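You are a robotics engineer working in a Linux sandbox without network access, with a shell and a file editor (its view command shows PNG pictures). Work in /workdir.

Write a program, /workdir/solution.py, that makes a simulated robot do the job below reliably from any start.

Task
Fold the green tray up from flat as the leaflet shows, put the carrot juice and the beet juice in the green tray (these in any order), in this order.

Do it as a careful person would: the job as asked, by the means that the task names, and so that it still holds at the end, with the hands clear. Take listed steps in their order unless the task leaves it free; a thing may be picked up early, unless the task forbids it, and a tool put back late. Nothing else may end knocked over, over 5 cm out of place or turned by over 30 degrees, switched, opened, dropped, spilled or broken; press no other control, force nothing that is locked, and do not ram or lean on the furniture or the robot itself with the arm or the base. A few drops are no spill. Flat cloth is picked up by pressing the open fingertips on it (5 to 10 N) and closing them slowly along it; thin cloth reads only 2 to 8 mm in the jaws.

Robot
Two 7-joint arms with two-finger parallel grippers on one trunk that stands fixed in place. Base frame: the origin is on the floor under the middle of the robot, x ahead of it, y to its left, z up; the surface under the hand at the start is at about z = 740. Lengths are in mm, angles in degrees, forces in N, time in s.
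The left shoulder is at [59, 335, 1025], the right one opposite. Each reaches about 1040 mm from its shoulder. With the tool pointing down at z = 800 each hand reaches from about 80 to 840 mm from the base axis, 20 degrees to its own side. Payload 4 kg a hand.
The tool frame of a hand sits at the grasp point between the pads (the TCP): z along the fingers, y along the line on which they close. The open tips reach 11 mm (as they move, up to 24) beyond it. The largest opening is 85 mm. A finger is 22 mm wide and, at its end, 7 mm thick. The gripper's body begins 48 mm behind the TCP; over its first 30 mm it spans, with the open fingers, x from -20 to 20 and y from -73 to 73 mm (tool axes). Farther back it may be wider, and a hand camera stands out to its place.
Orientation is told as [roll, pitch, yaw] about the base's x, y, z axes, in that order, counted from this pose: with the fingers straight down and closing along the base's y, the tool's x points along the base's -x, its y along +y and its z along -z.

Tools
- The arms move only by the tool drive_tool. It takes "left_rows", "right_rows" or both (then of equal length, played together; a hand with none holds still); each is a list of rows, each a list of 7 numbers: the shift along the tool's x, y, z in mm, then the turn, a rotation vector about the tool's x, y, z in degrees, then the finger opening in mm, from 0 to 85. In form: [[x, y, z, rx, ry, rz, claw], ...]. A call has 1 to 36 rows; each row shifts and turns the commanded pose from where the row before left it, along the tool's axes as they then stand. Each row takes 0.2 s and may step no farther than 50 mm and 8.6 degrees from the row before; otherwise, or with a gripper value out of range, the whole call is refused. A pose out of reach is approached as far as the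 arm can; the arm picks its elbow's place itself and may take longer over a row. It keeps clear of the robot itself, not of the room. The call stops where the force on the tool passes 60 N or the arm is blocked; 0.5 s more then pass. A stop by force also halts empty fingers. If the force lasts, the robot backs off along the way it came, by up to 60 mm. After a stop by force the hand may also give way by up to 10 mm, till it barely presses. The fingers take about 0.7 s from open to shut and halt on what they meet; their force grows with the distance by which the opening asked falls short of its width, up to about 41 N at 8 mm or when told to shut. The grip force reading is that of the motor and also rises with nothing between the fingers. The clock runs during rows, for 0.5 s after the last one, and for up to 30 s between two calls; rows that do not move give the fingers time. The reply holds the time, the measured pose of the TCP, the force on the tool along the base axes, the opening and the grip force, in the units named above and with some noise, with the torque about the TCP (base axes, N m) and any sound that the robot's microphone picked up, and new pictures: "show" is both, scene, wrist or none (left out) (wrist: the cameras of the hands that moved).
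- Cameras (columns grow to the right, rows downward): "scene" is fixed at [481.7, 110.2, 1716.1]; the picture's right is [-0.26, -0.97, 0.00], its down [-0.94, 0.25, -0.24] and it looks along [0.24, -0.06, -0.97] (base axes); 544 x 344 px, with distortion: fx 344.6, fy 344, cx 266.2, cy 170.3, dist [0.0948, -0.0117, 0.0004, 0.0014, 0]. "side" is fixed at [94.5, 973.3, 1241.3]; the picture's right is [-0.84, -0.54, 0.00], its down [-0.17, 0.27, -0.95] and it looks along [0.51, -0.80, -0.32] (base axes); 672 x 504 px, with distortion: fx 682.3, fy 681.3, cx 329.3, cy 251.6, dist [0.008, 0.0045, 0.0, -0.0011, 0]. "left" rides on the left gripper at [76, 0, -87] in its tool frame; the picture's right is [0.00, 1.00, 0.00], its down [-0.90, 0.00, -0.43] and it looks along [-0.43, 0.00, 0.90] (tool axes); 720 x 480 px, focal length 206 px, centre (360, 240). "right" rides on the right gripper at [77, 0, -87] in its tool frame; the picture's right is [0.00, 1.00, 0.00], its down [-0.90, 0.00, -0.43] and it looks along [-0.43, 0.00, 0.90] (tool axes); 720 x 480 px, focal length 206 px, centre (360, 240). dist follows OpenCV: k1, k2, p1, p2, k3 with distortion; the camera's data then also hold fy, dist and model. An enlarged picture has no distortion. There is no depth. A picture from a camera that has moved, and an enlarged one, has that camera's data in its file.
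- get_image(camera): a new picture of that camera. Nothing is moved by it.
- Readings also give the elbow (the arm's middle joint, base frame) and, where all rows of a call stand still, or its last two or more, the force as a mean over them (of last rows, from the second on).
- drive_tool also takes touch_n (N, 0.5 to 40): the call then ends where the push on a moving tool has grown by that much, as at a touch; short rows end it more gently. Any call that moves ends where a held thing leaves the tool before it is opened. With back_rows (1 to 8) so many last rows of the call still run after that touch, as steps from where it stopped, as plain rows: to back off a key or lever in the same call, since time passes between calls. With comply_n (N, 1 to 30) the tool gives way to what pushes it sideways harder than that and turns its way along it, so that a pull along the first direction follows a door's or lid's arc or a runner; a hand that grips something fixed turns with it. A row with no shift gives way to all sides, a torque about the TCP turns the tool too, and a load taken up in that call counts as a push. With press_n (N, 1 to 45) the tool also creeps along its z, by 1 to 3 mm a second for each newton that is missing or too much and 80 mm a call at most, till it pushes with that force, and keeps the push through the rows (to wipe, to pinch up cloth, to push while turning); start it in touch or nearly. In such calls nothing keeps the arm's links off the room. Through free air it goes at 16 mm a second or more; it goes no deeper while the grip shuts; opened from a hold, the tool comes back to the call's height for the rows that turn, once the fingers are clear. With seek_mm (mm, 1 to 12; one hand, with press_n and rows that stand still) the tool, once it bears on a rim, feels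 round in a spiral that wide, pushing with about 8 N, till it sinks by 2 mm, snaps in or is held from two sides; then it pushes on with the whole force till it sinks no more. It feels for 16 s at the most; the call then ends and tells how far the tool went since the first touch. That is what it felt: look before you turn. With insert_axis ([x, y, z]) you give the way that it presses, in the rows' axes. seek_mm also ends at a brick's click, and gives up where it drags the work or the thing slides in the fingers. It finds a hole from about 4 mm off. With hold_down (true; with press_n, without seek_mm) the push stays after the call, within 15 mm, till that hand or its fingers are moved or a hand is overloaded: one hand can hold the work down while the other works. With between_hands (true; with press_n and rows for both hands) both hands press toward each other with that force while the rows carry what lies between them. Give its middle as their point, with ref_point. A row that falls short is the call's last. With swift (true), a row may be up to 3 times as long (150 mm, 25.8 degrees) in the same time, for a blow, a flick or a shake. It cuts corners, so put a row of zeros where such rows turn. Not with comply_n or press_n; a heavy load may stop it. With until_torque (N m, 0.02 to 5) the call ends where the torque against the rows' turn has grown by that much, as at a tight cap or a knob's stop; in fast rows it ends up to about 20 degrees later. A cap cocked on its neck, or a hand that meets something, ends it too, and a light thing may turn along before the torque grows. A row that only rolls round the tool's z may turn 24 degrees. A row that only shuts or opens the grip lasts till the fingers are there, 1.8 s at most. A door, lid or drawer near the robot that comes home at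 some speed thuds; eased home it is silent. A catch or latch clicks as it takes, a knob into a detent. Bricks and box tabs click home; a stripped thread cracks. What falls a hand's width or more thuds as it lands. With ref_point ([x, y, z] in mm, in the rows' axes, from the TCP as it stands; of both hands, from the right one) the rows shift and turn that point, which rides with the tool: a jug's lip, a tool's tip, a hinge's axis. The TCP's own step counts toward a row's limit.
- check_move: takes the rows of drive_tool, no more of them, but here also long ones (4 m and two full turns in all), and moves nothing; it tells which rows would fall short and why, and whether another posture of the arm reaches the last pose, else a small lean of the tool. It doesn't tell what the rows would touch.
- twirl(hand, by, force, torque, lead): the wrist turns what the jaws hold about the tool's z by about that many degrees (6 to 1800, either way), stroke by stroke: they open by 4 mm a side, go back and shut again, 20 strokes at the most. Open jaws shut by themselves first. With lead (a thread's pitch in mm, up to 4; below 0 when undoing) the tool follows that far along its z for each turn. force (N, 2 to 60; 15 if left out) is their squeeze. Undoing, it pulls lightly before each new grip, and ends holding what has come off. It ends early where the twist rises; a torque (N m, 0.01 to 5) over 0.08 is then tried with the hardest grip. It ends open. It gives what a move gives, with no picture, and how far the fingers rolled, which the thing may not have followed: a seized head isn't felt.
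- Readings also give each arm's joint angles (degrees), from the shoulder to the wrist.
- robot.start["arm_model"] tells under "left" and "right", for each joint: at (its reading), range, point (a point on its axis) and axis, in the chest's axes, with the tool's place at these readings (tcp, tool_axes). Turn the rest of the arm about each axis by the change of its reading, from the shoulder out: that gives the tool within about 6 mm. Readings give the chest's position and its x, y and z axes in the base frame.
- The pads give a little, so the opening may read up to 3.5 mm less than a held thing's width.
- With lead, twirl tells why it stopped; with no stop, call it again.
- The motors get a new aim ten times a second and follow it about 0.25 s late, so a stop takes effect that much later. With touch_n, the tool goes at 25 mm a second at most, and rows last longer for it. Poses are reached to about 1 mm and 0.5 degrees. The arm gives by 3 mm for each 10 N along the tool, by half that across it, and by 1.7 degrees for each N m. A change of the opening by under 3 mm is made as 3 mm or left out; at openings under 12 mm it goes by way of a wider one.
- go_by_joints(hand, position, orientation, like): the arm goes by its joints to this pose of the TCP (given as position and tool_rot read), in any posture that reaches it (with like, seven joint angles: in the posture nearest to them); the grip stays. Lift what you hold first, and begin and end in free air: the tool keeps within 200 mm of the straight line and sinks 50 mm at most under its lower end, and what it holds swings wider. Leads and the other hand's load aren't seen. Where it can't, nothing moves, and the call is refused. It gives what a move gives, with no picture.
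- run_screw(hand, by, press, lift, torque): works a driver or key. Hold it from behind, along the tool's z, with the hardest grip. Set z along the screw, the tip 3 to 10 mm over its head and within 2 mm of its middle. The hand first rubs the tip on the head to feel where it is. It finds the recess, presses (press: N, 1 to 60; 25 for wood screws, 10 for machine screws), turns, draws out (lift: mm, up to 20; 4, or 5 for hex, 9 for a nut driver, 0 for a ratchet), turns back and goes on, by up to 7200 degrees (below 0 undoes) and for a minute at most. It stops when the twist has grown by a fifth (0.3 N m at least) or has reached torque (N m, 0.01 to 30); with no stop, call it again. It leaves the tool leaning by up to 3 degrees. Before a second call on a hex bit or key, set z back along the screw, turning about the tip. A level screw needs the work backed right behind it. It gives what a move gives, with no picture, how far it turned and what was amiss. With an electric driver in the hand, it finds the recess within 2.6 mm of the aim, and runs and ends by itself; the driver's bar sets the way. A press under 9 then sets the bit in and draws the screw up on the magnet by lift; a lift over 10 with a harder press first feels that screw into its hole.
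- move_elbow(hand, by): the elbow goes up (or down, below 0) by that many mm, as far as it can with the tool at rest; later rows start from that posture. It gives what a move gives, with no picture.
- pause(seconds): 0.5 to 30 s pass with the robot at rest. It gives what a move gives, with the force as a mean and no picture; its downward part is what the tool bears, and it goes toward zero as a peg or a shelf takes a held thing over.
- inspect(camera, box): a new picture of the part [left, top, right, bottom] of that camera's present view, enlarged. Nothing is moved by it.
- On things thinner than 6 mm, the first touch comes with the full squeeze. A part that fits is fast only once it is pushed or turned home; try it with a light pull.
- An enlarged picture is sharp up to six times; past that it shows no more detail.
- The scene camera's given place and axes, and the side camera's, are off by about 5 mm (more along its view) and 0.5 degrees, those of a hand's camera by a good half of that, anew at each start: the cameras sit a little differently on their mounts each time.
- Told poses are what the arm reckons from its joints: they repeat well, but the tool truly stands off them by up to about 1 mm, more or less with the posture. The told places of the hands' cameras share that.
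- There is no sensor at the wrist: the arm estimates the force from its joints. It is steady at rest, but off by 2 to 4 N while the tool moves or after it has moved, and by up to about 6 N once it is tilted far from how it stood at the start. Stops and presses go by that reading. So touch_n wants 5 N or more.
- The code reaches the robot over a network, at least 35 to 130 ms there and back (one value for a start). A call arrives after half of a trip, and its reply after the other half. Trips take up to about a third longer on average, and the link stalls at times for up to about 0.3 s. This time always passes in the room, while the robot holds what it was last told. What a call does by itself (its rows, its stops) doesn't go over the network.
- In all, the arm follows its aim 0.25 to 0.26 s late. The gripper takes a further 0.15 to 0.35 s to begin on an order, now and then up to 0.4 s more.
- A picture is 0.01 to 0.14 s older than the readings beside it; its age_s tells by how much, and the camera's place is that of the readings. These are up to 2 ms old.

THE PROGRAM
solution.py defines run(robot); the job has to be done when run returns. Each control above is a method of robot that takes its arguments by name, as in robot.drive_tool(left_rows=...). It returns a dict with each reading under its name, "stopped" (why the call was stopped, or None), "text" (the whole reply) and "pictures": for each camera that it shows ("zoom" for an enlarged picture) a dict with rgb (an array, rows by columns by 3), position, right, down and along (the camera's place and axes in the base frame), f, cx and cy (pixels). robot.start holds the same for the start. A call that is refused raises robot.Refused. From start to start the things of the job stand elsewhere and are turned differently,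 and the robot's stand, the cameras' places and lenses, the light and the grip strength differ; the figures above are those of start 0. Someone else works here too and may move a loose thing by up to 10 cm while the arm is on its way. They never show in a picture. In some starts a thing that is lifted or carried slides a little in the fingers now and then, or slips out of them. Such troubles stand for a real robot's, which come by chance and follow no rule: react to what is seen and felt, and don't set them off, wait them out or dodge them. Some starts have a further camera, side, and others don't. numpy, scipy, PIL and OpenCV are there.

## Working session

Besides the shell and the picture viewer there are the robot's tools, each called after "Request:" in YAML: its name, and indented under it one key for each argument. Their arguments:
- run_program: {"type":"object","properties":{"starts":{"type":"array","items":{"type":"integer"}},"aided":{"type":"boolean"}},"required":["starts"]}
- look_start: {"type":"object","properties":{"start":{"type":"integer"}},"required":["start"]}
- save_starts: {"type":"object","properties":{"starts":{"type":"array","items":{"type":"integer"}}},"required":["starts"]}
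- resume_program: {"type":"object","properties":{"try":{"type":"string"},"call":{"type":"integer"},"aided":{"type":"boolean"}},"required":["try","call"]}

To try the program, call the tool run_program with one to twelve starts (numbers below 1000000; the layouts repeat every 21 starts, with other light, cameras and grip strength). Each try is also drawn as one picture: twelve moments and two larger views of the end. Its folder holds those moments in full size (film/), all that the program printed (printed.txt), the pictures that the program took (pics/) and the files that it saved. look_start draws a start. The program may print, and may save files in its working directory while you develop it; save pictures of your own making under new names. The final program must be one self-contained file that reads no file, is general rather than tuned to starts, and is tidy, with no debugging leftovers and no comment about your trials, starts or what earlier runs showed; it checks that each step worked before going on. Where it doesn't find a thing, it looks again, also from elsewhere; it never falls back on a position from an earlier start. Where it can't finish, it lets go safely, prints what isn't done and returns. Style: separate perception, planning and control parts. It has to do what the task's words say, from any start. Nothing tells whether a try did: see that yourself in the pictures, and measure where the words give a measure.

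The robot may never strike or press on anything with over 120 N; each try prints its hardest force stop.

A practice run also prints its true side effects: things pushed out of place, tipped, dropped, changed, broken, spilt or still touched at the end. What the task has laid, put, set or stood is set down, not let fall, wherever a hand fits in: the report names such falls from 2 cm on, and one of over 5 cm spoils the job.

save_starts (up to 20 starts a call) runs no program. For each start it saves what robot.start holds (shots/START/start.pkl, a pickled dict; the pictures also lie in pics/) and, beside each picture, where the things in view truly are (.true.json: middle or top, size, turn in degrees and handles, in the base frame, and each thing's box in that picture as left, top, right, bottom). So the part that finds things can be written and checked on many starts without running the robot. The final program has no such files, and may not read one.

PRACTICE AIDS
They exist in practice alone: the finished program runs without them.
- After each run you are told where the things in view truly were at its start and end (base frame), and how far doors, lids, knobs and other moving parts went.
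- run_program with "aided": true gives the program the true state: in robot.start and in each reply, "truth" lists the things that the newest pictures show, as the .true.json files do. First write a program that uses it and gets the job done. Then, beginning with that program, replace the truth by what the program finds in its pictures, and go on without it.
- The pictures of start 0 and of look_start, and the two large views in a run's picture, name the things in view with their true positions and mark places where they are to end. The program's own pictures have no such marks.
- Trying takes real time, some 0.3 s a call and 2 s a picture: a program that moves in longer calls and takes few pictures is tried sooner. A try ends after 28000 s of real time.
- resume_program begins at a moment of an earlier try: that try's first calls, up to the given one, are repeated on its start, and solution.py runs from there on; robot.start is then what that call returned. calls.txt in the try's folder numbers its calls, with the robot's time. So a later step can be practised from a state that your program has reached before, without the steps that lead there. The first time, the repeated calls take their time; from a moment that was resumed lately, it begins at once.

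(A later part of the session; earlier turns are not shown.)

```bash
cd /workdir && cat src/23_bottle.py src/24_eyes.py src/30_steps.py
```

```text
# ======================================================================== perception: the bottles

def ramp(values, start, end):
    return np.clip((values - start) / (end - start), 0, 1)


def draw_bottle(view, bottle):
    """The part of a picture round a bottle, and in it the bottle's parts numbered from 1."""
    parts = [(label, *view.project(points)) for label, points in enumerate(bottle.surfaces().values(), 1)]
    size = np.array(view.shape[::-1])
    pixels = np.vstack([pixels for _, pixels, _ in parts])
    low = np.clip(pixels.min(0) - 8, 0, size - 1).astype(int)
    high = np.clip(pixels.max(0) + 8, low + 1, size).astype(int)
    drawing = np.zeros((high - low)[::-1], np.uint8)
    seen_from_foot = (view.position - bottle.middle) @ bottle.axis < 0
    for label, pixels, depth in parts[::-1] if seen_from_foot else parts:
        if depth.min() > 20:
            cv2.fillConvexPoly(drawing, cv2.convexHull(fixed_point(pixels - low)), label, shift=SUBPIXEL)
    return np.s_[low[1]:high[1], low[0]:high[0]], drawing


class BottleView:
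    """How well each pixel of a view suits the parts of one juice bottle."""

    def __init__(self, view, juice):
        self.view = view
        redness, yellowness = view.red - view.green, view.green - view.blue
        hue = ramp(yellowness, 0.45, 0.65) if juice == "carrot" else ramp(yellowness, 0.2, 0.0)
        self.juice = ramp(redness, 0.3, 0.48) * hue
        white = ramp(view.red - view.blue, 0.34, 0.22) * ramp(np.abs(redness), 0.2, 0.1) * ramp(view.green, 4.3, 4.7)
        self.known = ~view.covered | view.woody | (self.juice > 0.5)
        # The body carries a label and mirrors the table, so only juice counts there.
        self.suits = [self.known * suit for suit in
                      (self.juice, 2 * self.juice - 1, 1.2 * white - 0.7 - 1.3 * self.juice)]

    def overlap(self, bottle):
        part, drawing = draw_bottle(self.view, bottle)
        return sum(suit[part][drawing == label].sum() for label, suit in enumerate(self.suits, 1))

    def likeness(self, bottle):
        """Up to 1: juice in the shoulder, a white cap and no juice round them; None if out of sight."""
        part, drawing = draw_bottle(self.view, bottle)
        shoulder, cap = ((drawing == label) & self.known[part] for label in (2, 3))
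        around = (cv2.dilate(drawing, disc(6)) > 0) & (cv2.dilate(drawing, disc(2)) == 0)
        if min(shoulder.sum(), cap.sum()) < 25 or (shoulder | cap).sum() < 0.6 * (drawing >= 2).sum():
            return None
        juice = self.juice[part]
        return min(1.3 * juice[shoulder].mean(), 0.7 + self.suits[2][part][cap].mean(), 1) - 3 * juice[around].mean()


def likeness(sights, bottle):
    values = [value for value in (sight.likeness(bottle) for sight in sights) if value is not None]
    return sum(values) / (len(values) + 0.2)


def fit_bottle(sights, bottle, step=6.0):
    """Moves a standing or lying bottle till it fits the pictures best."""
    x, y, z = bottle.middle
    if bottle.upright:
        build, start = partial(Bottle.standing, bottle.foot[2]), (x, y)
    else:
        build, start = partial(Bottle.lying, z - BOTTLE_RADIUS), (x, y, azimuth(bottle.axis))
    best, _ = pattern_search(lambda v: sum(s.overlap(build(*v)) for s in sights), start, [step] * len(start), 4)
    return build(*best)


def juice_patches(sights, table, height):
    """Middles of the patches of the juice's colour, taken to be at this height over the table."""
    chart = Chart(table.level + height, 4.0)
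    near = (table.inside(chart.points) > -20) & (np.linalg.norm(chart.points[..., :2], axis=-1) < 1080)
    middles = []
    for sight in sights:
        patches = cv2.dilate(((chart.lay(sight.view, sight.juice) > 0.5) & near).astype(np.uint8), disc(2))
        _, _, sizes, centres = cv2.connectedComponentsWithStats(patches)
        for size, (column, row) in zip(sizes[1:, cv2.CC_STAT_AREA] * chart.cell ** 2, centres[1:]):
            middle = chart.points[int(row), int(column), :2]
            if 700 < size < 16000 and all(np.linalg.norm(middle - other) > 20 for other in middles):
                middles.append(middle)
    return middles


def search_bottle(sights, table, upright):
    """The likeliest standing or lying bottle on the table, or None."""
    found = []
    for middle in juice_patches(sights, table, 92 if upright else 35):
        if upright:
            guesses = [Bottle.standing(table.level, *(middle + shift)) for shift in grid([-14, 0, 14], [-14, 0, 14])]
        else:
            guesses = [Bottle.lying(table.level, *(middle + shift * heading(direction)[:2]), direction)
                       for direction, shift in grid(np.arange(0, 360, 20), [-25, 5, 45])]
        guess = max(guesses, key=lambda bottle: sum(sight.overlap(bottle) for sight in sights))
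        if likeness(sights, guess) > -0.1:
            found.append(fit_bottle(sights, guess))
    best = max(found, key=partial(likeness, sights), default=None)
    return best if best and likeness(sights, best) > 0.35 else None

# ======================================================================== perception: keeping track

STATED_LEVEL = 740.0        # the table's rough height; it is felt for before the work begins


class Eyes:
    """Takes the pictures and keeps what is known of table, tray and bottles."""

    def __init__(self, robot, arms):
        self.robot, self.arms = robot, arms
        self.cameras = {name: Camera(name) for name in ("scene", *HANDS)}
        self.tray = Tray(STATED_LEVEL, {"x": 0.0, "y": 0.0, "yaw": -90.0})
        self.table = None
        self.bottles = {}
        self.scene = None

    def obstacles(self, but=None):
        return [self.table] + [bottle for juice, bottle in self.bottles.items() if juice != but]

    def view(self, name):
        view = View(self.cameras[name], self.robot.get_image(camera=name)["pictures"][name], self.arms.reading)
        if name == "scene":
            self.scene = view
        return view

    def close_up(self):
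        """The scene camera's picture, enlarged round the tray and the bottles."""
        blank = Tray(self.tray.level, dict(zip(PLACE, self.tray.place)))
        points = blank.outlines() + [points for b in self.bottles.values() for points in b.surfaces().values()]
        pixels, size = self.scene.pixels(np.vstack(points)), np.array(self.scene.shape[::-1])
        extent = size * min(((np.ptp(pixels, axis=0) + 30) / size).max(), 1)
        low = np.clip((pixels.min(0) + pixels.max(0) - extent) / 2, 0, size - extent)
        reply = self.robot.inspect(camera="scene", box=[int(value) for value in (*low, *(low + extent))])
        return View(self.cameras["scene"], reply["pictures"]["zoom"], self.arms.reading)

    def find_blank(self, views):
        tray = search_tray(views, self.tray.changed({"yaw": -90.0}))
        for view in views:
            balance_colours(view, tray)
        tray = fit_edges(views, tray, dict.fromkeys(PLACE, 10.0))
        found = agreement(views, tray) > 0.6
        if found:
            self.tray = tray
        return found

    def calibrate(self, views):
        """Learns the cameras' mounting errors from views of the blank; False if they disagree."""
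        hand_views = [view for view in views if view.camera.name in HANDS]
        tray = fit_silhouette(hand_views, self.tray, dict.fromkeys(PLACE, 4.0))
        tray = fit_edges(hand_views, tray, dict.fromkeys(PLACE, 20.0), [self.cameras[hand] for hand in HANDS])
        for view in views:
            if view not in hand_views:
                apparent = fit_silhouette([view], tray, dict.fromkeys(PLACE, 4.0))
                view.camera.mount[:3] += view.told_axes.T @ (tray.origin - apparent.origin)
            balance_colours(view, tray)
        tray = fit_edges(views, tray, dict.fromkeys(PLACE, 20.0), list(self.cameras.values()))
        if min(agreement([view], tray) for view in views) < 0.8:
            for camera in self.cameras.values():
                camera.mount = np.zeros(6)
            return False
        self.tray = tray
        return True

    def map_table(self):
        self.table = Table(self.scene, self.tray)
        self.track_bottles([self.scene])
        self.table.leave_out(self.bottles.values())

    def track_bottles(self, views, but=None):
        """Refits each bottle, searching where it is not as it was; returns those that were seen."""
        seen = []
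        for juice in (juice for juice in JUICES if juice != but):
            sights, known = [BottleView(view, juice) for view in views], self.bottles.get(juice)
            if known and all(sight.likeness(known) is None for sight in sights):
                continue
            found = [fit_bottle(sights, known, 3.0)] if known else []
            if not found or likeness(sights, found[0]) < 0.5:
                found += [search_bottle(sights, self.table, upright) for upright in (True, False)]
            best = max(filter(None, found), key=lambda b: likeness(sights, b) + 0.15 * b.upright, default=None)
            if best and likeness(sights, best) > 0.3:
                self.bottles[juice] = best
                seen.append(juice)
        return seen

    def track_tray(self, views, outcomes=()):
        """Refits the tray, searching if it is not where it was; False if it was not recognised."""
        for view in views:
            for bottle in self.bottles.values():
                part, drawing = draw_bottle(view, bottle)
                view.hidden[part] |= cv2.dilate(drawing, disc(4)) > 0
            view.classify()
        tray = refit_tray(views, self.tray, outcomes)
        if agreement(views, tray) < 0.8:
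            tray = max(tray, refit_tray(views, search_tray(views, self.tray), outcomes), key=partial(agreement, views))
        found = agreement(views, tray) > 0.6
        if found:
            self.tray = tray
        return found

# ======================================================================== planning: the folding steps
# All poses here are in the tray's frame; side +1 is its right end or its far wall.

# pace: mm a row; limit: the upward force that ends the step; until: the opening for which it is repeated
Stroke = namedtuple("Stroke", "poses pace limit until", defaults=[np.inf, np.inf])
Grip = namedtuple("Grip", "hand pose depth")        # a hand that presses the floor down
Stance = namedtuple("Stance", "hand axes holder")


def hand_at(side):
    return HANDS[side > 0]


def other_hand(hand):
    return HANDS[hand == "left"]


def end_holder(side):
    """The other hand presses the floor with parted fingers, leaning away from the end at this side."""
    return Grip(hand_at(-side), tips_at(-35 * side * U, tool_axes(side * U, -side * U, 25), 30), 7)


class Flap:
    """Poses of the fingers that push a flap which is hinged on the floor."""

    def __init__(self, crease, outward, length, axes):
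        self.crease, self.outward, self.length, self.axes = crease, outward, length, axes

    def at(self, out, height):
        """The pads' leading edge this far outside the crease and this high."""
        return tips_at(self.crease + (out + PAD_HALF_WIDTH) * self.outward + height * Z, self.axes, 20)

    def arc(self, width, height, angles):
        return [self.at(width * cos(a), height * sin(a)) for a in angles]

    def prise(self, push, attempt):
        """Presses against the flap's edge and lifts it by friction, twice, to get under it."""
        outside = self.length + 3.5 + attempt
        strokes = [Stroke([self.at(outside + 1.5, 70), self.at(outside + 1.5, 8)], 30, 15)]
        for depth in (push - 1, push):
            strokes += [Stroke([self.at(outside, 6)] + [self.at(outside, -1.5)] * 2
                               + [self.at(self.length - depth, -1.5)], 3),
                        Stroke([self.at(self.length - depth, 4.5)], 2)]
        return strokes


class Step:
    """A fold: the shape that it should leave (result), others that it may leave (outcomes), and its strokes."""

    needs = ()          # steps that have to hold good whenever this one is tried
    tries = 6
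    essential = True


class RaiseWall(Step):
    """Folds a long wall well past upright, so that it springs back to upright."""

    def __init__(self, side):
        self.side, self.key = side, ("wall", side)
        self.name = f"raise the {'far' if side > 0 else 'near'} wall"
        self.result = {self.key: 87.0}
        self.outcomes = [[{self.key: angle} for angle in range(0, 130, 6)]] + [
            [{("ear", end, side): angle} for angle in range(-70, 31, 10)] for end in (-1, 1)]

    def done(self, tray):
        return tray[self.key] > 81

    def stances(self):
        for end in (1, -1):
            hold = tips_at(np.array([-28 * end, -24 * self.side, 0]), tool_axes(-V, -end * U, 35), 0)
            for camera in (-V, V):
                yield Stance(hand_at(end), tool_axes(camera), Grip(hand_at(-end), hold, 10))

    def strokes(self, stance, tray, attempt):
        along = 24 * U if stance.hand == "right" else -24 * U
        flap, push = Flap(along + self.side * HALF_WIDTH * V, self.side * V, WALL, stance.axes), 4 + min(attempt, 2)
        upright = [flap.at((WALL - push) * cos(a), 51 * sin(a) - (a - 35) / 4) for a in range(35, 91, 5)]
        over = [flap.at(41 * cos(a), 41 * sin(a) + 1 - cos(a)) for a in range(100, 171, 10)]
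        return flap.prise(push, attempt) + [
            Stroke(flap.arc(WALL - push, 51, np.arange(8, 30, 3.3)), 3.2),
            Stroke(upright + over, 8),
            Stroke([flap.at(-42, -2)], 4),
            Stroke(over[:2:-1], 12),
            Stroke(over[2::-1] + [flap.at(8, 40)], 3),
            Stroke([flap.at(20, 45), flap.at(25, 90)], 15)]


class TurnEar(Step):
    """Sweeps an ear inwards, well past square, with the shut fingers."""

    def __init__(self, end, side):
        self.end, self.side, self.key = end, side, ("ear", end, side)
        self.name = f"turn in the {'far' if side > 0 else 'near'} {hand_at(end)} ear"
        self.result = {self.key: 86.0}
        self.outcomes = [[{self.key: angle} for angle in range(-70, 91, 8)]]

    def done(self, tray):
        return tray[self.key] > 60

    def stances(self):
        for camera in (-V, V):
            yield Stance(hand_at(self.end), tool_axes(camera), end_holder(self.end))

    def strokes(self, stance, tray, attempt):
        hinge = np.array([self.end * EAR_CREASE, self.side * (HALF_WIDTH + 1), 0])

        def behind(angle, height=12.0, gap=1.0):
            ear, face = (self.end * cos(a) * U - self.side * sin(a) * V for a in (angle, angle + 90))
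            pad = np.abs(face @ stance.axes[:, :2]) @ [PAD_HALF_WIDTH, PAD_THICKNESS]
            return tips_at(hinge + 33 * ear - (pad + gap) * face + height * Z, stance.axes, 0)

        start = -55 - 8 * min(attempt, 2)
        flat = [behind(150 + 5 * i, 12 + 2.5 * i) for i in range(5)]    # higher up, the wall can give way
        return [Stroke([behind(start, 80, 9), behind(start, gap=9)], 20, 12),
                Stroke([behind(a) for a in np.linspace(start, 138, 17)] + flat + flat[-1:], 10),
                Stroke(flat[::-2] + [behind(a) for a in np.linspace(138, 60, 8)] + [behind(55, 90)], 15)]


class SquareWall(Step):
    """Pushes a wall back upright; turning the ears drags it outwards, which lifts their tops."""

    tries, essential = 2, False

    def __init__(self, end, side):
        self.end, self.side, self.key = end, side, ("wall", side)
        self.name = f"square the {'far' if side > 0 else 'near'} wall"
        self.result = {self.key: 87.0}
        self.outcomes = [[{self.key: angle} for angle in range(60, 95, 4)]]

    def done(self, tray):
        return tray[self.key] > 85

    def stances(self):
        for camera in (-V, V):
            yield Stance(hand_at(self.end), tool_axes(camera), end_holder(self.end))

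    def strokes(self, stance, tray, attempt):
        flap = Flap(self.end * 55 * U + self.side * HALF_WIDTH * V, self.side * V, WALL, stance.axes)
        return [Stroke([flap.at(26, 90), flap.at(26, 40)], 25, 12),
                Stroke([flap.at(-3 - min(attempt, 2), 40)] * 2, 4),
                Stroke([flap.at(8, 40)], 2),
                Stroke([flap.at(20, 90)], 25)]


def end_shape(end, outer, top, inner):
    return {("outer", end): outer, ("top", end): top, ("inner", end): inner}


class EndStep(Step):
    """What the two steps at an end have in common."""

    def __init__(self, end, verb, shape):
        self.end = end
        self.name = f"{verb} the {hand_at(end)} end"
        self.result = end_shape(end, *shape)
        bends = ((0, 0), (10, 10), (28, 2), (50, 5), (35, 40), (35, 70), (80, 10), (83, 96))
        self.outcomes = [[end_shape(end, outer, *bend) for outer in range(0, 91, 10) for bend in bends]]

    def angles(self, tray):
        return np.array([tray[kind, self.end] for kind in END_PANELS])

    def edge(self, tray):
        """How far out from its crease and how high the flap's free edge stands."""
        slopes, lengths = np.cumsum(self.angles(tray)), list(END_PANELS.values())
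        return cos(slopes) @ lengths, sin(slopes) @ lengths

    def curled(self, tray):
        return self.angles(tray).sum() > 115


class RaiseEnd(EndStep):
    """Bends an end flap up, so that it stays raised."""

    def __init__(self, end):
        super().__init__(end, "raise", (32.0, 20.0, 3.0))

    def done(self, tray):
        return self.edge(tray)[1] > 56 or self.curled(tray)

    def stances(self):
        for camera in (-U, U):
            yield Stance(hand_at(self.end), tool_axes(self.end * camera), end_holder(self.end))

    def strokes(self, stance, tray, attempt):
        flap, push = Flap(self.end * HALF_LENGTH * U, self.end * U, END_FLAP, stance.axes), 3.3 + min(attempt, 2)
        out, height = self.edge(tray)
        if height < 20:
            strokes = flap.prise(push, attempt) + [
                Stroke(flap.arc(END_FLAP - push, 106, np.arange(3.8, 20.1, 1.6)), 3.2),
                Stroke(flap.arc(END_FLAP - push, 104, range(22, 51, 2)), 4)]
        else:
            chord, slope = np.hypot(out, height), np.degrees(np.arctan2(height, out))
            strokes = [Stroke([flap.at(out + 10, 100), flap.at(out + 10, height - 12)], 30, 15),
                       Stroke([flap.at(chord * cos(a) - push, chord * sin(a) - 10)
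                               for a in np.linspace(slope, 56, 12)], 4)]
        return strokes + [Stroke([flap.at(50, 86), flap.at(30, 86), flap.at(10, 82), flap.at(-3, 82)], 7),
                          Stroke([flap.at(50, 60), flap.at(95, 55), flap.at(100, 120)], 20)]


class RollEnd(EndStep):
    """One finger rolls the raised flap over the ears; both then pinch it till its tabs catch."""

    def __init__(self, end):
        super().__init__(end, "lock", (89.0, 83.0, 96.0))
        self.needs = [SquareWall(end, -1), SquareWall(end, 1), RaiseEnd(end)]

    def done(self, tray):
        outer, top, inner = self.angles(tray)
        return outer > 80 and top + inner > 150

    def stances(self):
        for camera in (-V, V):
            yield Stance(hand_at(self.end), tool_axes(camera), end_holder(self.end))

    def strokes(self, stance, tray, attempt):
        def at(inner, height, opening=36):
            """The inner finger's pad this far from the tray's middle."""
            return tips_at(self.end * (inner + opening / 2) * U + height * Z, stance.axes, opening)

        if self.curled(tray):       # push the outer wall up and drag over its top
            upright = [at(100 + 52 * cos(a), 52 * sin(a) - 9) for a in range(30, 91, 10)]
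            strokes = [Stroke([at(162, 120), at(162, 17)], 30, 12), Stroke(upright, 6),
                       Stroke([at(99, 50), at(95, 53), at(90, 53.5), at(80, 52), at(70, 50, 44)], 3, 22)]
        else:                       # push the whole flap upright, then bend it over
            upright = [at(180, 48), at(170, 60), at(158, 71), at(130, 80), at(97, 84, 50)]
            strokes = [Stroke([at(196, 120), at(196, 42)], 30, 12), Stroke(upright, 17),
                       Stroke([at(95 - 34 * sin(a), 55 + 34 * cos(a), 50) for a in range(15, 91, 15)], 10, 15)]
        down = [(60, 45, 48), (57, 38, 38), (57, 32, 36), (63, 25, 30), (69, 19, 24)]
        pinch = [at(75, 11, 18)] * 3 + [at(87, height, 0) for height in (11, 11, 12, 13, 14, 15, 16, 16, 16, 14)]
        return strokes + [*[Stroke([at(*place)] * 2, 5, 18) for place in down],
                          Stroke(pinch, 6, until=10),
                          Stroke([at(77, 15, 21)] * 4 + [at(77, 90, 21)], 25)]


def folding_steps():
    """The leaflet's order: long walls, ears, then the ends."""
    steps = [RaiseWall(side) for side in (-1, 1)] + [TurnEar(end, side) for end in (1, -1) for side in (-1, 1)]
    for roll in (RollEnd(-1), RollEnd(1)):
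        steps += [*roll.needs, roll]
    return steps
```

```bash
cd /workdir && cat src/31_room.py src/32_bottles.py src/40_arms.py
```

```text
# ======================================================================== planning: reach and room
# A margin is the least of the mm of reach, degrees of joint travel and mm of room to spare.

AMPLE, ENOUGH = 14.0, 4.0
SWIVELS = (25.0, 12.0, 38.0)


def stacked(poses):
    return Pose(np.array([p.point for p in poses]), np.array([p.axes for p in poses]), max(p.opening for p in poses))


def placed(route, origins, axes):
    """A stacked route in the tray's frame as it lies in the base frame for each of many places."""
    return Pose(origins[:, None] + route.point @ axes.swapaxes(1, 2), axes[:, None] @ route.axes, route.opening)


def arm_margins(hand, route):
    """For each swivel of the elbow, the arm's margin along a stacked route."""
    margins = []
    for rank, swivel in enumerate(SWIVELS):
        joints, reach = arm_posture(hand, route, swivel)
        travel = (JOINT_LIMITS - np.abs(joints)).min(-1) - 6 - 2 * rank
        wraps = np.ptp(joints[..., 6], axis=-1) > 200
        margins.append(np.minimum(np.minimum(travel, reach).min(-1) - 100 * wraps, 2 * AMPLE - rank))
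    return np.array(margins)


def margin(hand, route, obstacles):
    centres, radii = hand_spheres(route)
    room = np.min([(obstacle.distance(centres) - radii).min((-1, -2)) for obstacle in obstacles], 0)
    return np.minimum(arm_margins(hand, route).max(0), room)


def within_reach(hand, pose):
    """The pose, drawn level towards the shoulder if it lies too far out."""
    inwards = unit((SHOULDER * MIRROR[hand] - pose.point) * [1, 1, 0])
    for _ in range(40):
        if arm_posture(hand, pose, SWIVELS[0])[1] > AMPLE:
            break
        pose = pose._replace(point=pose.point + 5 * inwards)
    return pose


def outermost(poses):
    """Those poses of a route that lie farthest out, low and high, in eight directions."""
    points = np.array([pose.point for pose in poses])
    directions = [heading(a) + rise * Z for a, rise in grid(np.arange(0, 360, 45), [-0.3, 0.3])]
    chosen = []
    for index in sorted({int((points @ direction).argmax()) for direction in directions}):
        if all(np.linalg.norm(points[index] - points[other]) > 12 for other in chosen):
            chosen.append(index)
    return [poses[index] for index in chosen]


def work_poses(step, stance):
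    """The poses of a step's first go."""
    return [pose for stroke in step.strokes(stance, Tray(0.0, {}), 0) for pose in stroke.poses]


def slide_grips():
    """Open fingers that press on the floor's middle."""
    return [Grip(hand, tips_at(np.zeros(3), tool_axes(camera), 85), 4) for camera in (-V, V) for hand in HANDS]


class Sites:
    """Many places for the tray at once, rated for the work that is to be done there."""

    def __init__(self, places, table, obstacles):
        self.places, self.table, self.obstacles = places, table, obstacles
        self.origins = np.column_stack([places[:, :2], np.full(len(places), table.level)])
        self.axes = turn(Z, places[:, 2])

    def only(self, keep):
        return Sites(self.places[keep], self.table, self.obstacles)

    def points(self, points):
        return self.origins[:, None] + np.asarray(points) @ self.axes.swapaxes(1, 2)

    def hand_margin(self, hand, poses):
        return margin(hand, placed(stacked(poses), self.origins, self.axes), self.obstacles)

    def card_room(self, tray):
        rim = self.points(tray.rim(20.0))
        return np.min([obstacle.distance(rim).min(-1) for obstacle in self.obstacles], 0)

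    def footing(self):
        return self.table.inside(self.points(PANELS["floor"].outline)).min(-1)

    def stance_margin(self, step, stance):
        poses = work_poses(step, stance)
        margins = [self.hand_margin(stance.hand, outermost(poses)),
                   self.hand_margin(stance.holder.hand, [stance.holder.pose])]
        scraping = [p.point for p in poses if p.point[2] < finger_reach(p.opening) and np.hypot(*p.point[:2]) > 90]
        if scraping:        # the fingers must not catch on the table's edge
            inside = self.table.inside(self.points(scraping))
            margins.append(np.maximum(inside.min(-1) + 8, -inside.max(-1) - PAD_HALF_WIDTH - 2))
        return np.min(margins, 0)

    def stance_margins(self, step):
        """One row for each of the step's stances; earlier ones are slightly preferred."""
        return np.array([np.minimum(self.stance_margin(step, stance), AMPLE) - 0.3 * rank
                         for rank, stance in enumerate(step.stances())])


def site_of(tray, table, obstacles):
    return Sites(tray.place[None], table, obstacles)


def choose_stance(step, site):
    margins = site.stance_margins(step)[:, 0]
    return list(step.stances())[margins.argmax()], margins.max()


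def choose_slide(steps, tray, table, obstacles):
    """Where to slide the tray for the next steps and with which grip; None to leave it.

    A place is rated by the margin of the next step; what later steps lack there, which would
    call for a further slide, and the length of the slide count against it.
    """
    here = site_of(tray, table, obstacles)
    shifts = grid(np.arange(-180, 181, 12), np.arange(-180, 181, 12), np.arange(-30, 31, 5))
    shifts = shifts[np.abs(shifts[:, 2]) <= np.hypot(*shifts[:, :2].T) / 5]    # it turns only while it slides
    sites = Sites(tray.place + shifts, table, obstacles)
    sites = sites.only((np.abs(sites.places[:, 2] + 90) < 65) & (np.hypot(*shifts[:, :2].T) < 190)
                       & (np.abs(sites.places[:, 1]) < 220) & (np.abs(sites.places[:, 0] - 540) < 150)
                       & (sites.footing() > ENOUGH) | ~shifts.any(1))
    room = min(here.card_room(tray)[0] - 2, 10)
    for share in (1, 0.75, 0.5, 0.25, 0.1):
        way = Sites(tray.place + share * (sites.places - tray.place), table, obstacles)
        sites = sites.only(way.card_room(tray) > room)
    grips = slide_grips()
    slides = np.array([np.minimum(here.hand_margin(grip.hand, [grip.pose]), sites.hand_margin(grip.hand, [grip.pose]))
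                       for grip in grips]).clip(None, AMPLE)
    moves = (sites.places - tray.place) * [1, 1, 2]
    moved = moves.any(1)
    rating = np.where(moved, np.minimum(slides.max(0), ENOUGH) - ENOUGH - 2 - np.linalg.norm(moves, axis=1) / 60, 0)
    rating += np.minimum(sites.footing(), AMPLE) / 4
    alive = np.ones(len(rating), bool)
    for order, step in enumerate(steps):
        margins = sites.only(alive).stance_margins(step).max(0)
        lack = AMPLE - margins + 2 * np.maximum(ENOUGH - margins, 0)
        rating[alive] -= lack if order == 0 else np.minimum(lack, 20) * 0.6 * 0.9 ** order
        alive &= rating > rating[alive].max() - 40
    best = np.flatnonzero(alive)[rating[alive].argmax()]
    return (sites.places[best], grips[slides[:, best].argmax()]) if moved[best] else None

# ======================================================================== planning: the bottles

GRIP_HEIGHT = 90.0          # above the bottle's foot, just under its shoulder
APPROACH = 110.0            # the hand comes in along its fingers from this far back
RELEASE_OPENING = 72.0

Grasp = namedtuple("Grasp", "hand angle lean camera")   # the wrist leans from the bottle's axis towards a side


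def grasp_pose(grasp, bottle, opening=85.0):
    side = bottle.sides(grasp.angle)
    fingers = -cos(grasp.lean) * bottle.axis - sin(grasp.lean) * side
    camera = grasp.camera * (sin(grasp.lean) * bottle.axis - cos(grasp.lean) * side)
    axes = np.column_stack([camera, np.cross(fingers, camera), fingers])
    return Pose(bottle.foot + GRIP_HEIGHT * bottle.axis, axes, opening)


def route_margin(hand, poses, obstacles, level):
    route = stacked(poses)
    centres, radii = hand_spheres(route)
    return min(margin(hand, route, obstacles), (centres[..., 2] - radii).min() - level + 5, AMPLE)


def choose_set_down(grasp, held, tray, obstacles):
    """The spot in the tray and the grasp's angle there, with their rating."""
    choices = []
    for u, v in grid([-47, 47], [-14, 0, 14]):
        spot = Bottle(tray.origin + tray.axes @ [u, v, CARD], Z)
        room = min(b.distance(spot.middle) - BOTTLE_RADIUS if isinstance(b, Bottle) else AMPLE for b in obstacles)
        for angle in np.arange(0, 360, 20) if room > 3 else ():
            turned = grasp._replace(angle=angle)
            pose = grasp_pose(turned, spot, RELEASE_OPENING)
            route = [pose, pose.shifted(80 * Z), pose.drawn_back(60), pose.drawn_back(APPROACH)]
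            spare = min(route_margin(grasp.hand, route, obstacles + [tray], tray.level), room)
            distance, swing = held.gap(pose)
            choices.append((spare - swing / 30 - distance / 200 - abs(v) / 14, turned, spot))
    return max(choices, key=lambda choice: choice[0], default=(-np.inf, None, None))


def choose_grasp(bottle, tray, obstacles):
    """The best grasp of a bottle from which it can also be stood in the tray, with its rating."""
    if bottle.upright:
        ways = [(angle, lean, 1) for angle, lean in grid(np.arange(0, 360, 15), [15, 30, 45, 58, 70])]
    else:
        ways = grid([-25, 0, 25], [45, 60, 75, 90], [1, -1])
    rated = []
    for grasp in (Grasp(hand, *way) for hand in HANDS for way in ways):
        pose = grasp_pose(grasp, bottle)
        route = [pose, pose.shifted(80 * Z), pose.drawn_back(APPROACH / 2), pose.drawn_back(APPROACH)]
        comfort = arm_margins(grasp.hand, stacked(route)).max() / 10 - abs(grasp.lean - 42) / 10
        rated.append((route_margin(grasp.hand, route, obstacles + [tray], tray.level) + comfort, grasp))
    rated.sort(key=lambda pair: -pair[0])
    return max(((rating + choose_set_down(grasp, grasp_pose(grasp, bottle), tray, obstacles)[0] - AMPLE, grasp)
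                for rating, grasp in rated[:12]), key=lambda pair: pair[0])


def carry_route(hand, start, end, level, obstacles):
    """The lowest level way from start to end that takes the hand and its bottle clear of things."""
    for height in (78, 115, 160):
        ends = [within_reach(hand, pose.at_least(level + GRIP_HEIGHT + height)) for pose in (start, end)]
        way = stacked([ends[0].towards(ends[1], share) for share in np.linspace(0, 1, 12)])
        load = way.point[:, None] - np.outer([GRIP_HEIGHT - BOTTLE_RADIUS, 0], Z)
        room = min(obstacle.distance(load).min() for obstacle in obstacles) - BOTTLE_RADIUS
        if min(room, margin(hand, way, obstacles)) > ENOUGH:
            break
    return ends

# ======================================================================== control: the arms

MOST_ROWS = 36
CROSSING = 210.0            # height over the table at which the hands travel


def in_steps(start, poses, pace, swing):
    """The way through the poses, cut into steps no longer than pace and swing."""
    steps = []
    for pose in poses:
        distance, angle = start.gap(pose)
        count = max(int(np.ceil(max(distance / pace, angle / swing) - 1e-6)), 1)
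        steps += [start.towards(pose, (i + 1) / count) for i in range(count)]
        start = pose
    return steps


def row_between(a, b):
    turned = Rotation.from_matrix(a.axes.T @ b.axes).as_rotvec(degrees=True)
    return [float(value) for value in (*a.axes.T @ (b.point - a.point), *turned, b.opening)]


class Arms:
    """Moves the hands through poses given in the base frame."""

    def __init__(self, robot):
        self.robot, self.reading = robot, robot.start
        self.aim = {hand: self.pose(hand) for hand in HANDS}
        self.level = STATED_LEVEL
        self.pressing = {}          # the pose that keeps a hand pressing on the tray's floor

    def pose(self, hand):
        return measured_pose(self.reading, hand)

    def upward_force(self, hand):
        return self.reading[hand + "_force"][2]

    def aim_where_it_is(self, hand):
        self.aim[hand] = self.pose(hand).opened(self.aim[hand].opening)

    def drive(self, hand, steps, **options):
        """One call; returns why it was stopped, if it was."""
        rows = [row_between(a, b) for a, b in zip([self.aim[hand]] + steps, steps)]
        self.reading = self.robot.drive_tool(**{hand + "_rows": rows}, **options)
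        self.aim[hand] = steps[-1]
        stopped = self.reading["stopped"]
        if "out of reach" in self.reading["text"]:
            self.aim_where_it_is(hand)
        if stopped:                 # a stop relaxes both hands
            for either in HANDS:
                self.aim_where_it_is(either)
            for holder, pose in self.pressing.items():
                if holder != hand:
                    self.drive(holder, in_steps(self.aim[holder], [pose], 5, 3)[:MOST_ROWS])
        return stopped

    def follow(self, hand, poses, pace=45.0, swing=8.0, laden=False, **options):
        """Drives through the poses; card that springs away from an unladen hand is no reason to stop."""
        for _ in range(12):
            steps = in_steps(self.aim[hand], poses, pace, swing)
            stopped, done = self.drive(hand, steps[:MOST_ROWS], **options), MOST_ROWS
            if stopped and (laden or "left the tool" not in stopped):
                raise Setback(stopped)
            if stopped:
                row = re.search(r"row (\d+)", stopped)
                done = min(int(row[1]) if row else MOST_ROWS, len(steps) - 1)
            poses = steps[done:]
            if not poses:
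                return
        raise Setback("the hand does not get on")

    def perform(self, hand, stroke):
        for _ in range(4):
            self.follow(hand, stroke.poses, stroke.pace)
            if self.pose(hand).opening <= stroke.until:
                break
        if self.upward_force(hand) > stroke.limit:
            raise Setback("the fingers bear on something")

    def feel(self, hand, pose, force):
        """Moves slowly towards a pose; True if the hand touched something on the way."""
        stopped = self.drive(hand, in_steps(self.aim[hand], [pose], 10, 3)[:MOST_ROWS], touch_n=force)
        return bool(stopped) and "left the tool" not in stopped

    def set_opening(self, hand, opening):
        self.follow(hand, [self.aim[hand].opened(opening)] * 2)

    def rise(self, hand):
        self.pressing.pop(hand, None)
        if self.aim[hand].point[2] < self.level + CROSSING - 15:
            way = [self.aim[hand].at_least(self.level + height) for height in (110, 160, CROSSING)]
            self.follow(hand, way[:1] + [within_reach(hand, pose) for pose in way[1:]], 35)

    def travel(self, hand, pose, route=()):
        """Goes high over the table to above a pose, in a posture that suits the route from there on."""
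        self.rise(hand)
        pose = within_reach(hand, pose.at_least(self.level + CROSSING))
        swivel = SWIVELS[arm_margins(hand, stacked([pose, *route])).argmax()]
        posture = arm_posture(hand, pose, swivel)[0]
        if np.abs(posture - self.reading[hand + "_joint angles"])[[2, 4, 6]].max() > 35:
            self.change_posture(hand, pose, posture)
        self.follow(hand, [pose] * 2)
        self.aim_where_it_is(hand)
        distance, angle = self.aim[hand].gap(pose)
        if distance > 20 or angle > 5:
            raise Setback("the hand fell short of its pose")

    def change_posture(self, hand, pose, posture):
        try:
            self.reading = self.robot.go_by_joints(hand=hand, position=pose.point.tolist(), like=posture.tolist(),
                                                   orientation=reading_from_axes(pose.axes).tolist())
        except self.robot.Refused:
            return
        self.aim_where_it_is(hand)

    def park(self, hand):
        mirror = MIRROR[hand]
        spot = Pose([410, 330, self.level + 280] * mirror, tool_axes(heading(-135) * mirror), self.aim[hand].opening)
        if np.linalg.norm(self.aim[hand].point - spot.point) > 30:
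            self.travel(hand, spot)

    def press(self, hand, pose, depth):
        """Comes down on the tray's floor and keeps pressing on it."""
        self.follow(hand, [pose.shifted(75 * Z)])
        if self.feel(hand, pose.shifted(10 * Z), 9):
            raise Setback("something is in the way of the floor")
        self.follow(hand, [pose.shifted(-depth * Z)] * 2, 4)
        self.pressing[hand] = self.aim[hand]
        if self.upward_force(hand) < 3:
            raise Setback("the floor was not felt")
```

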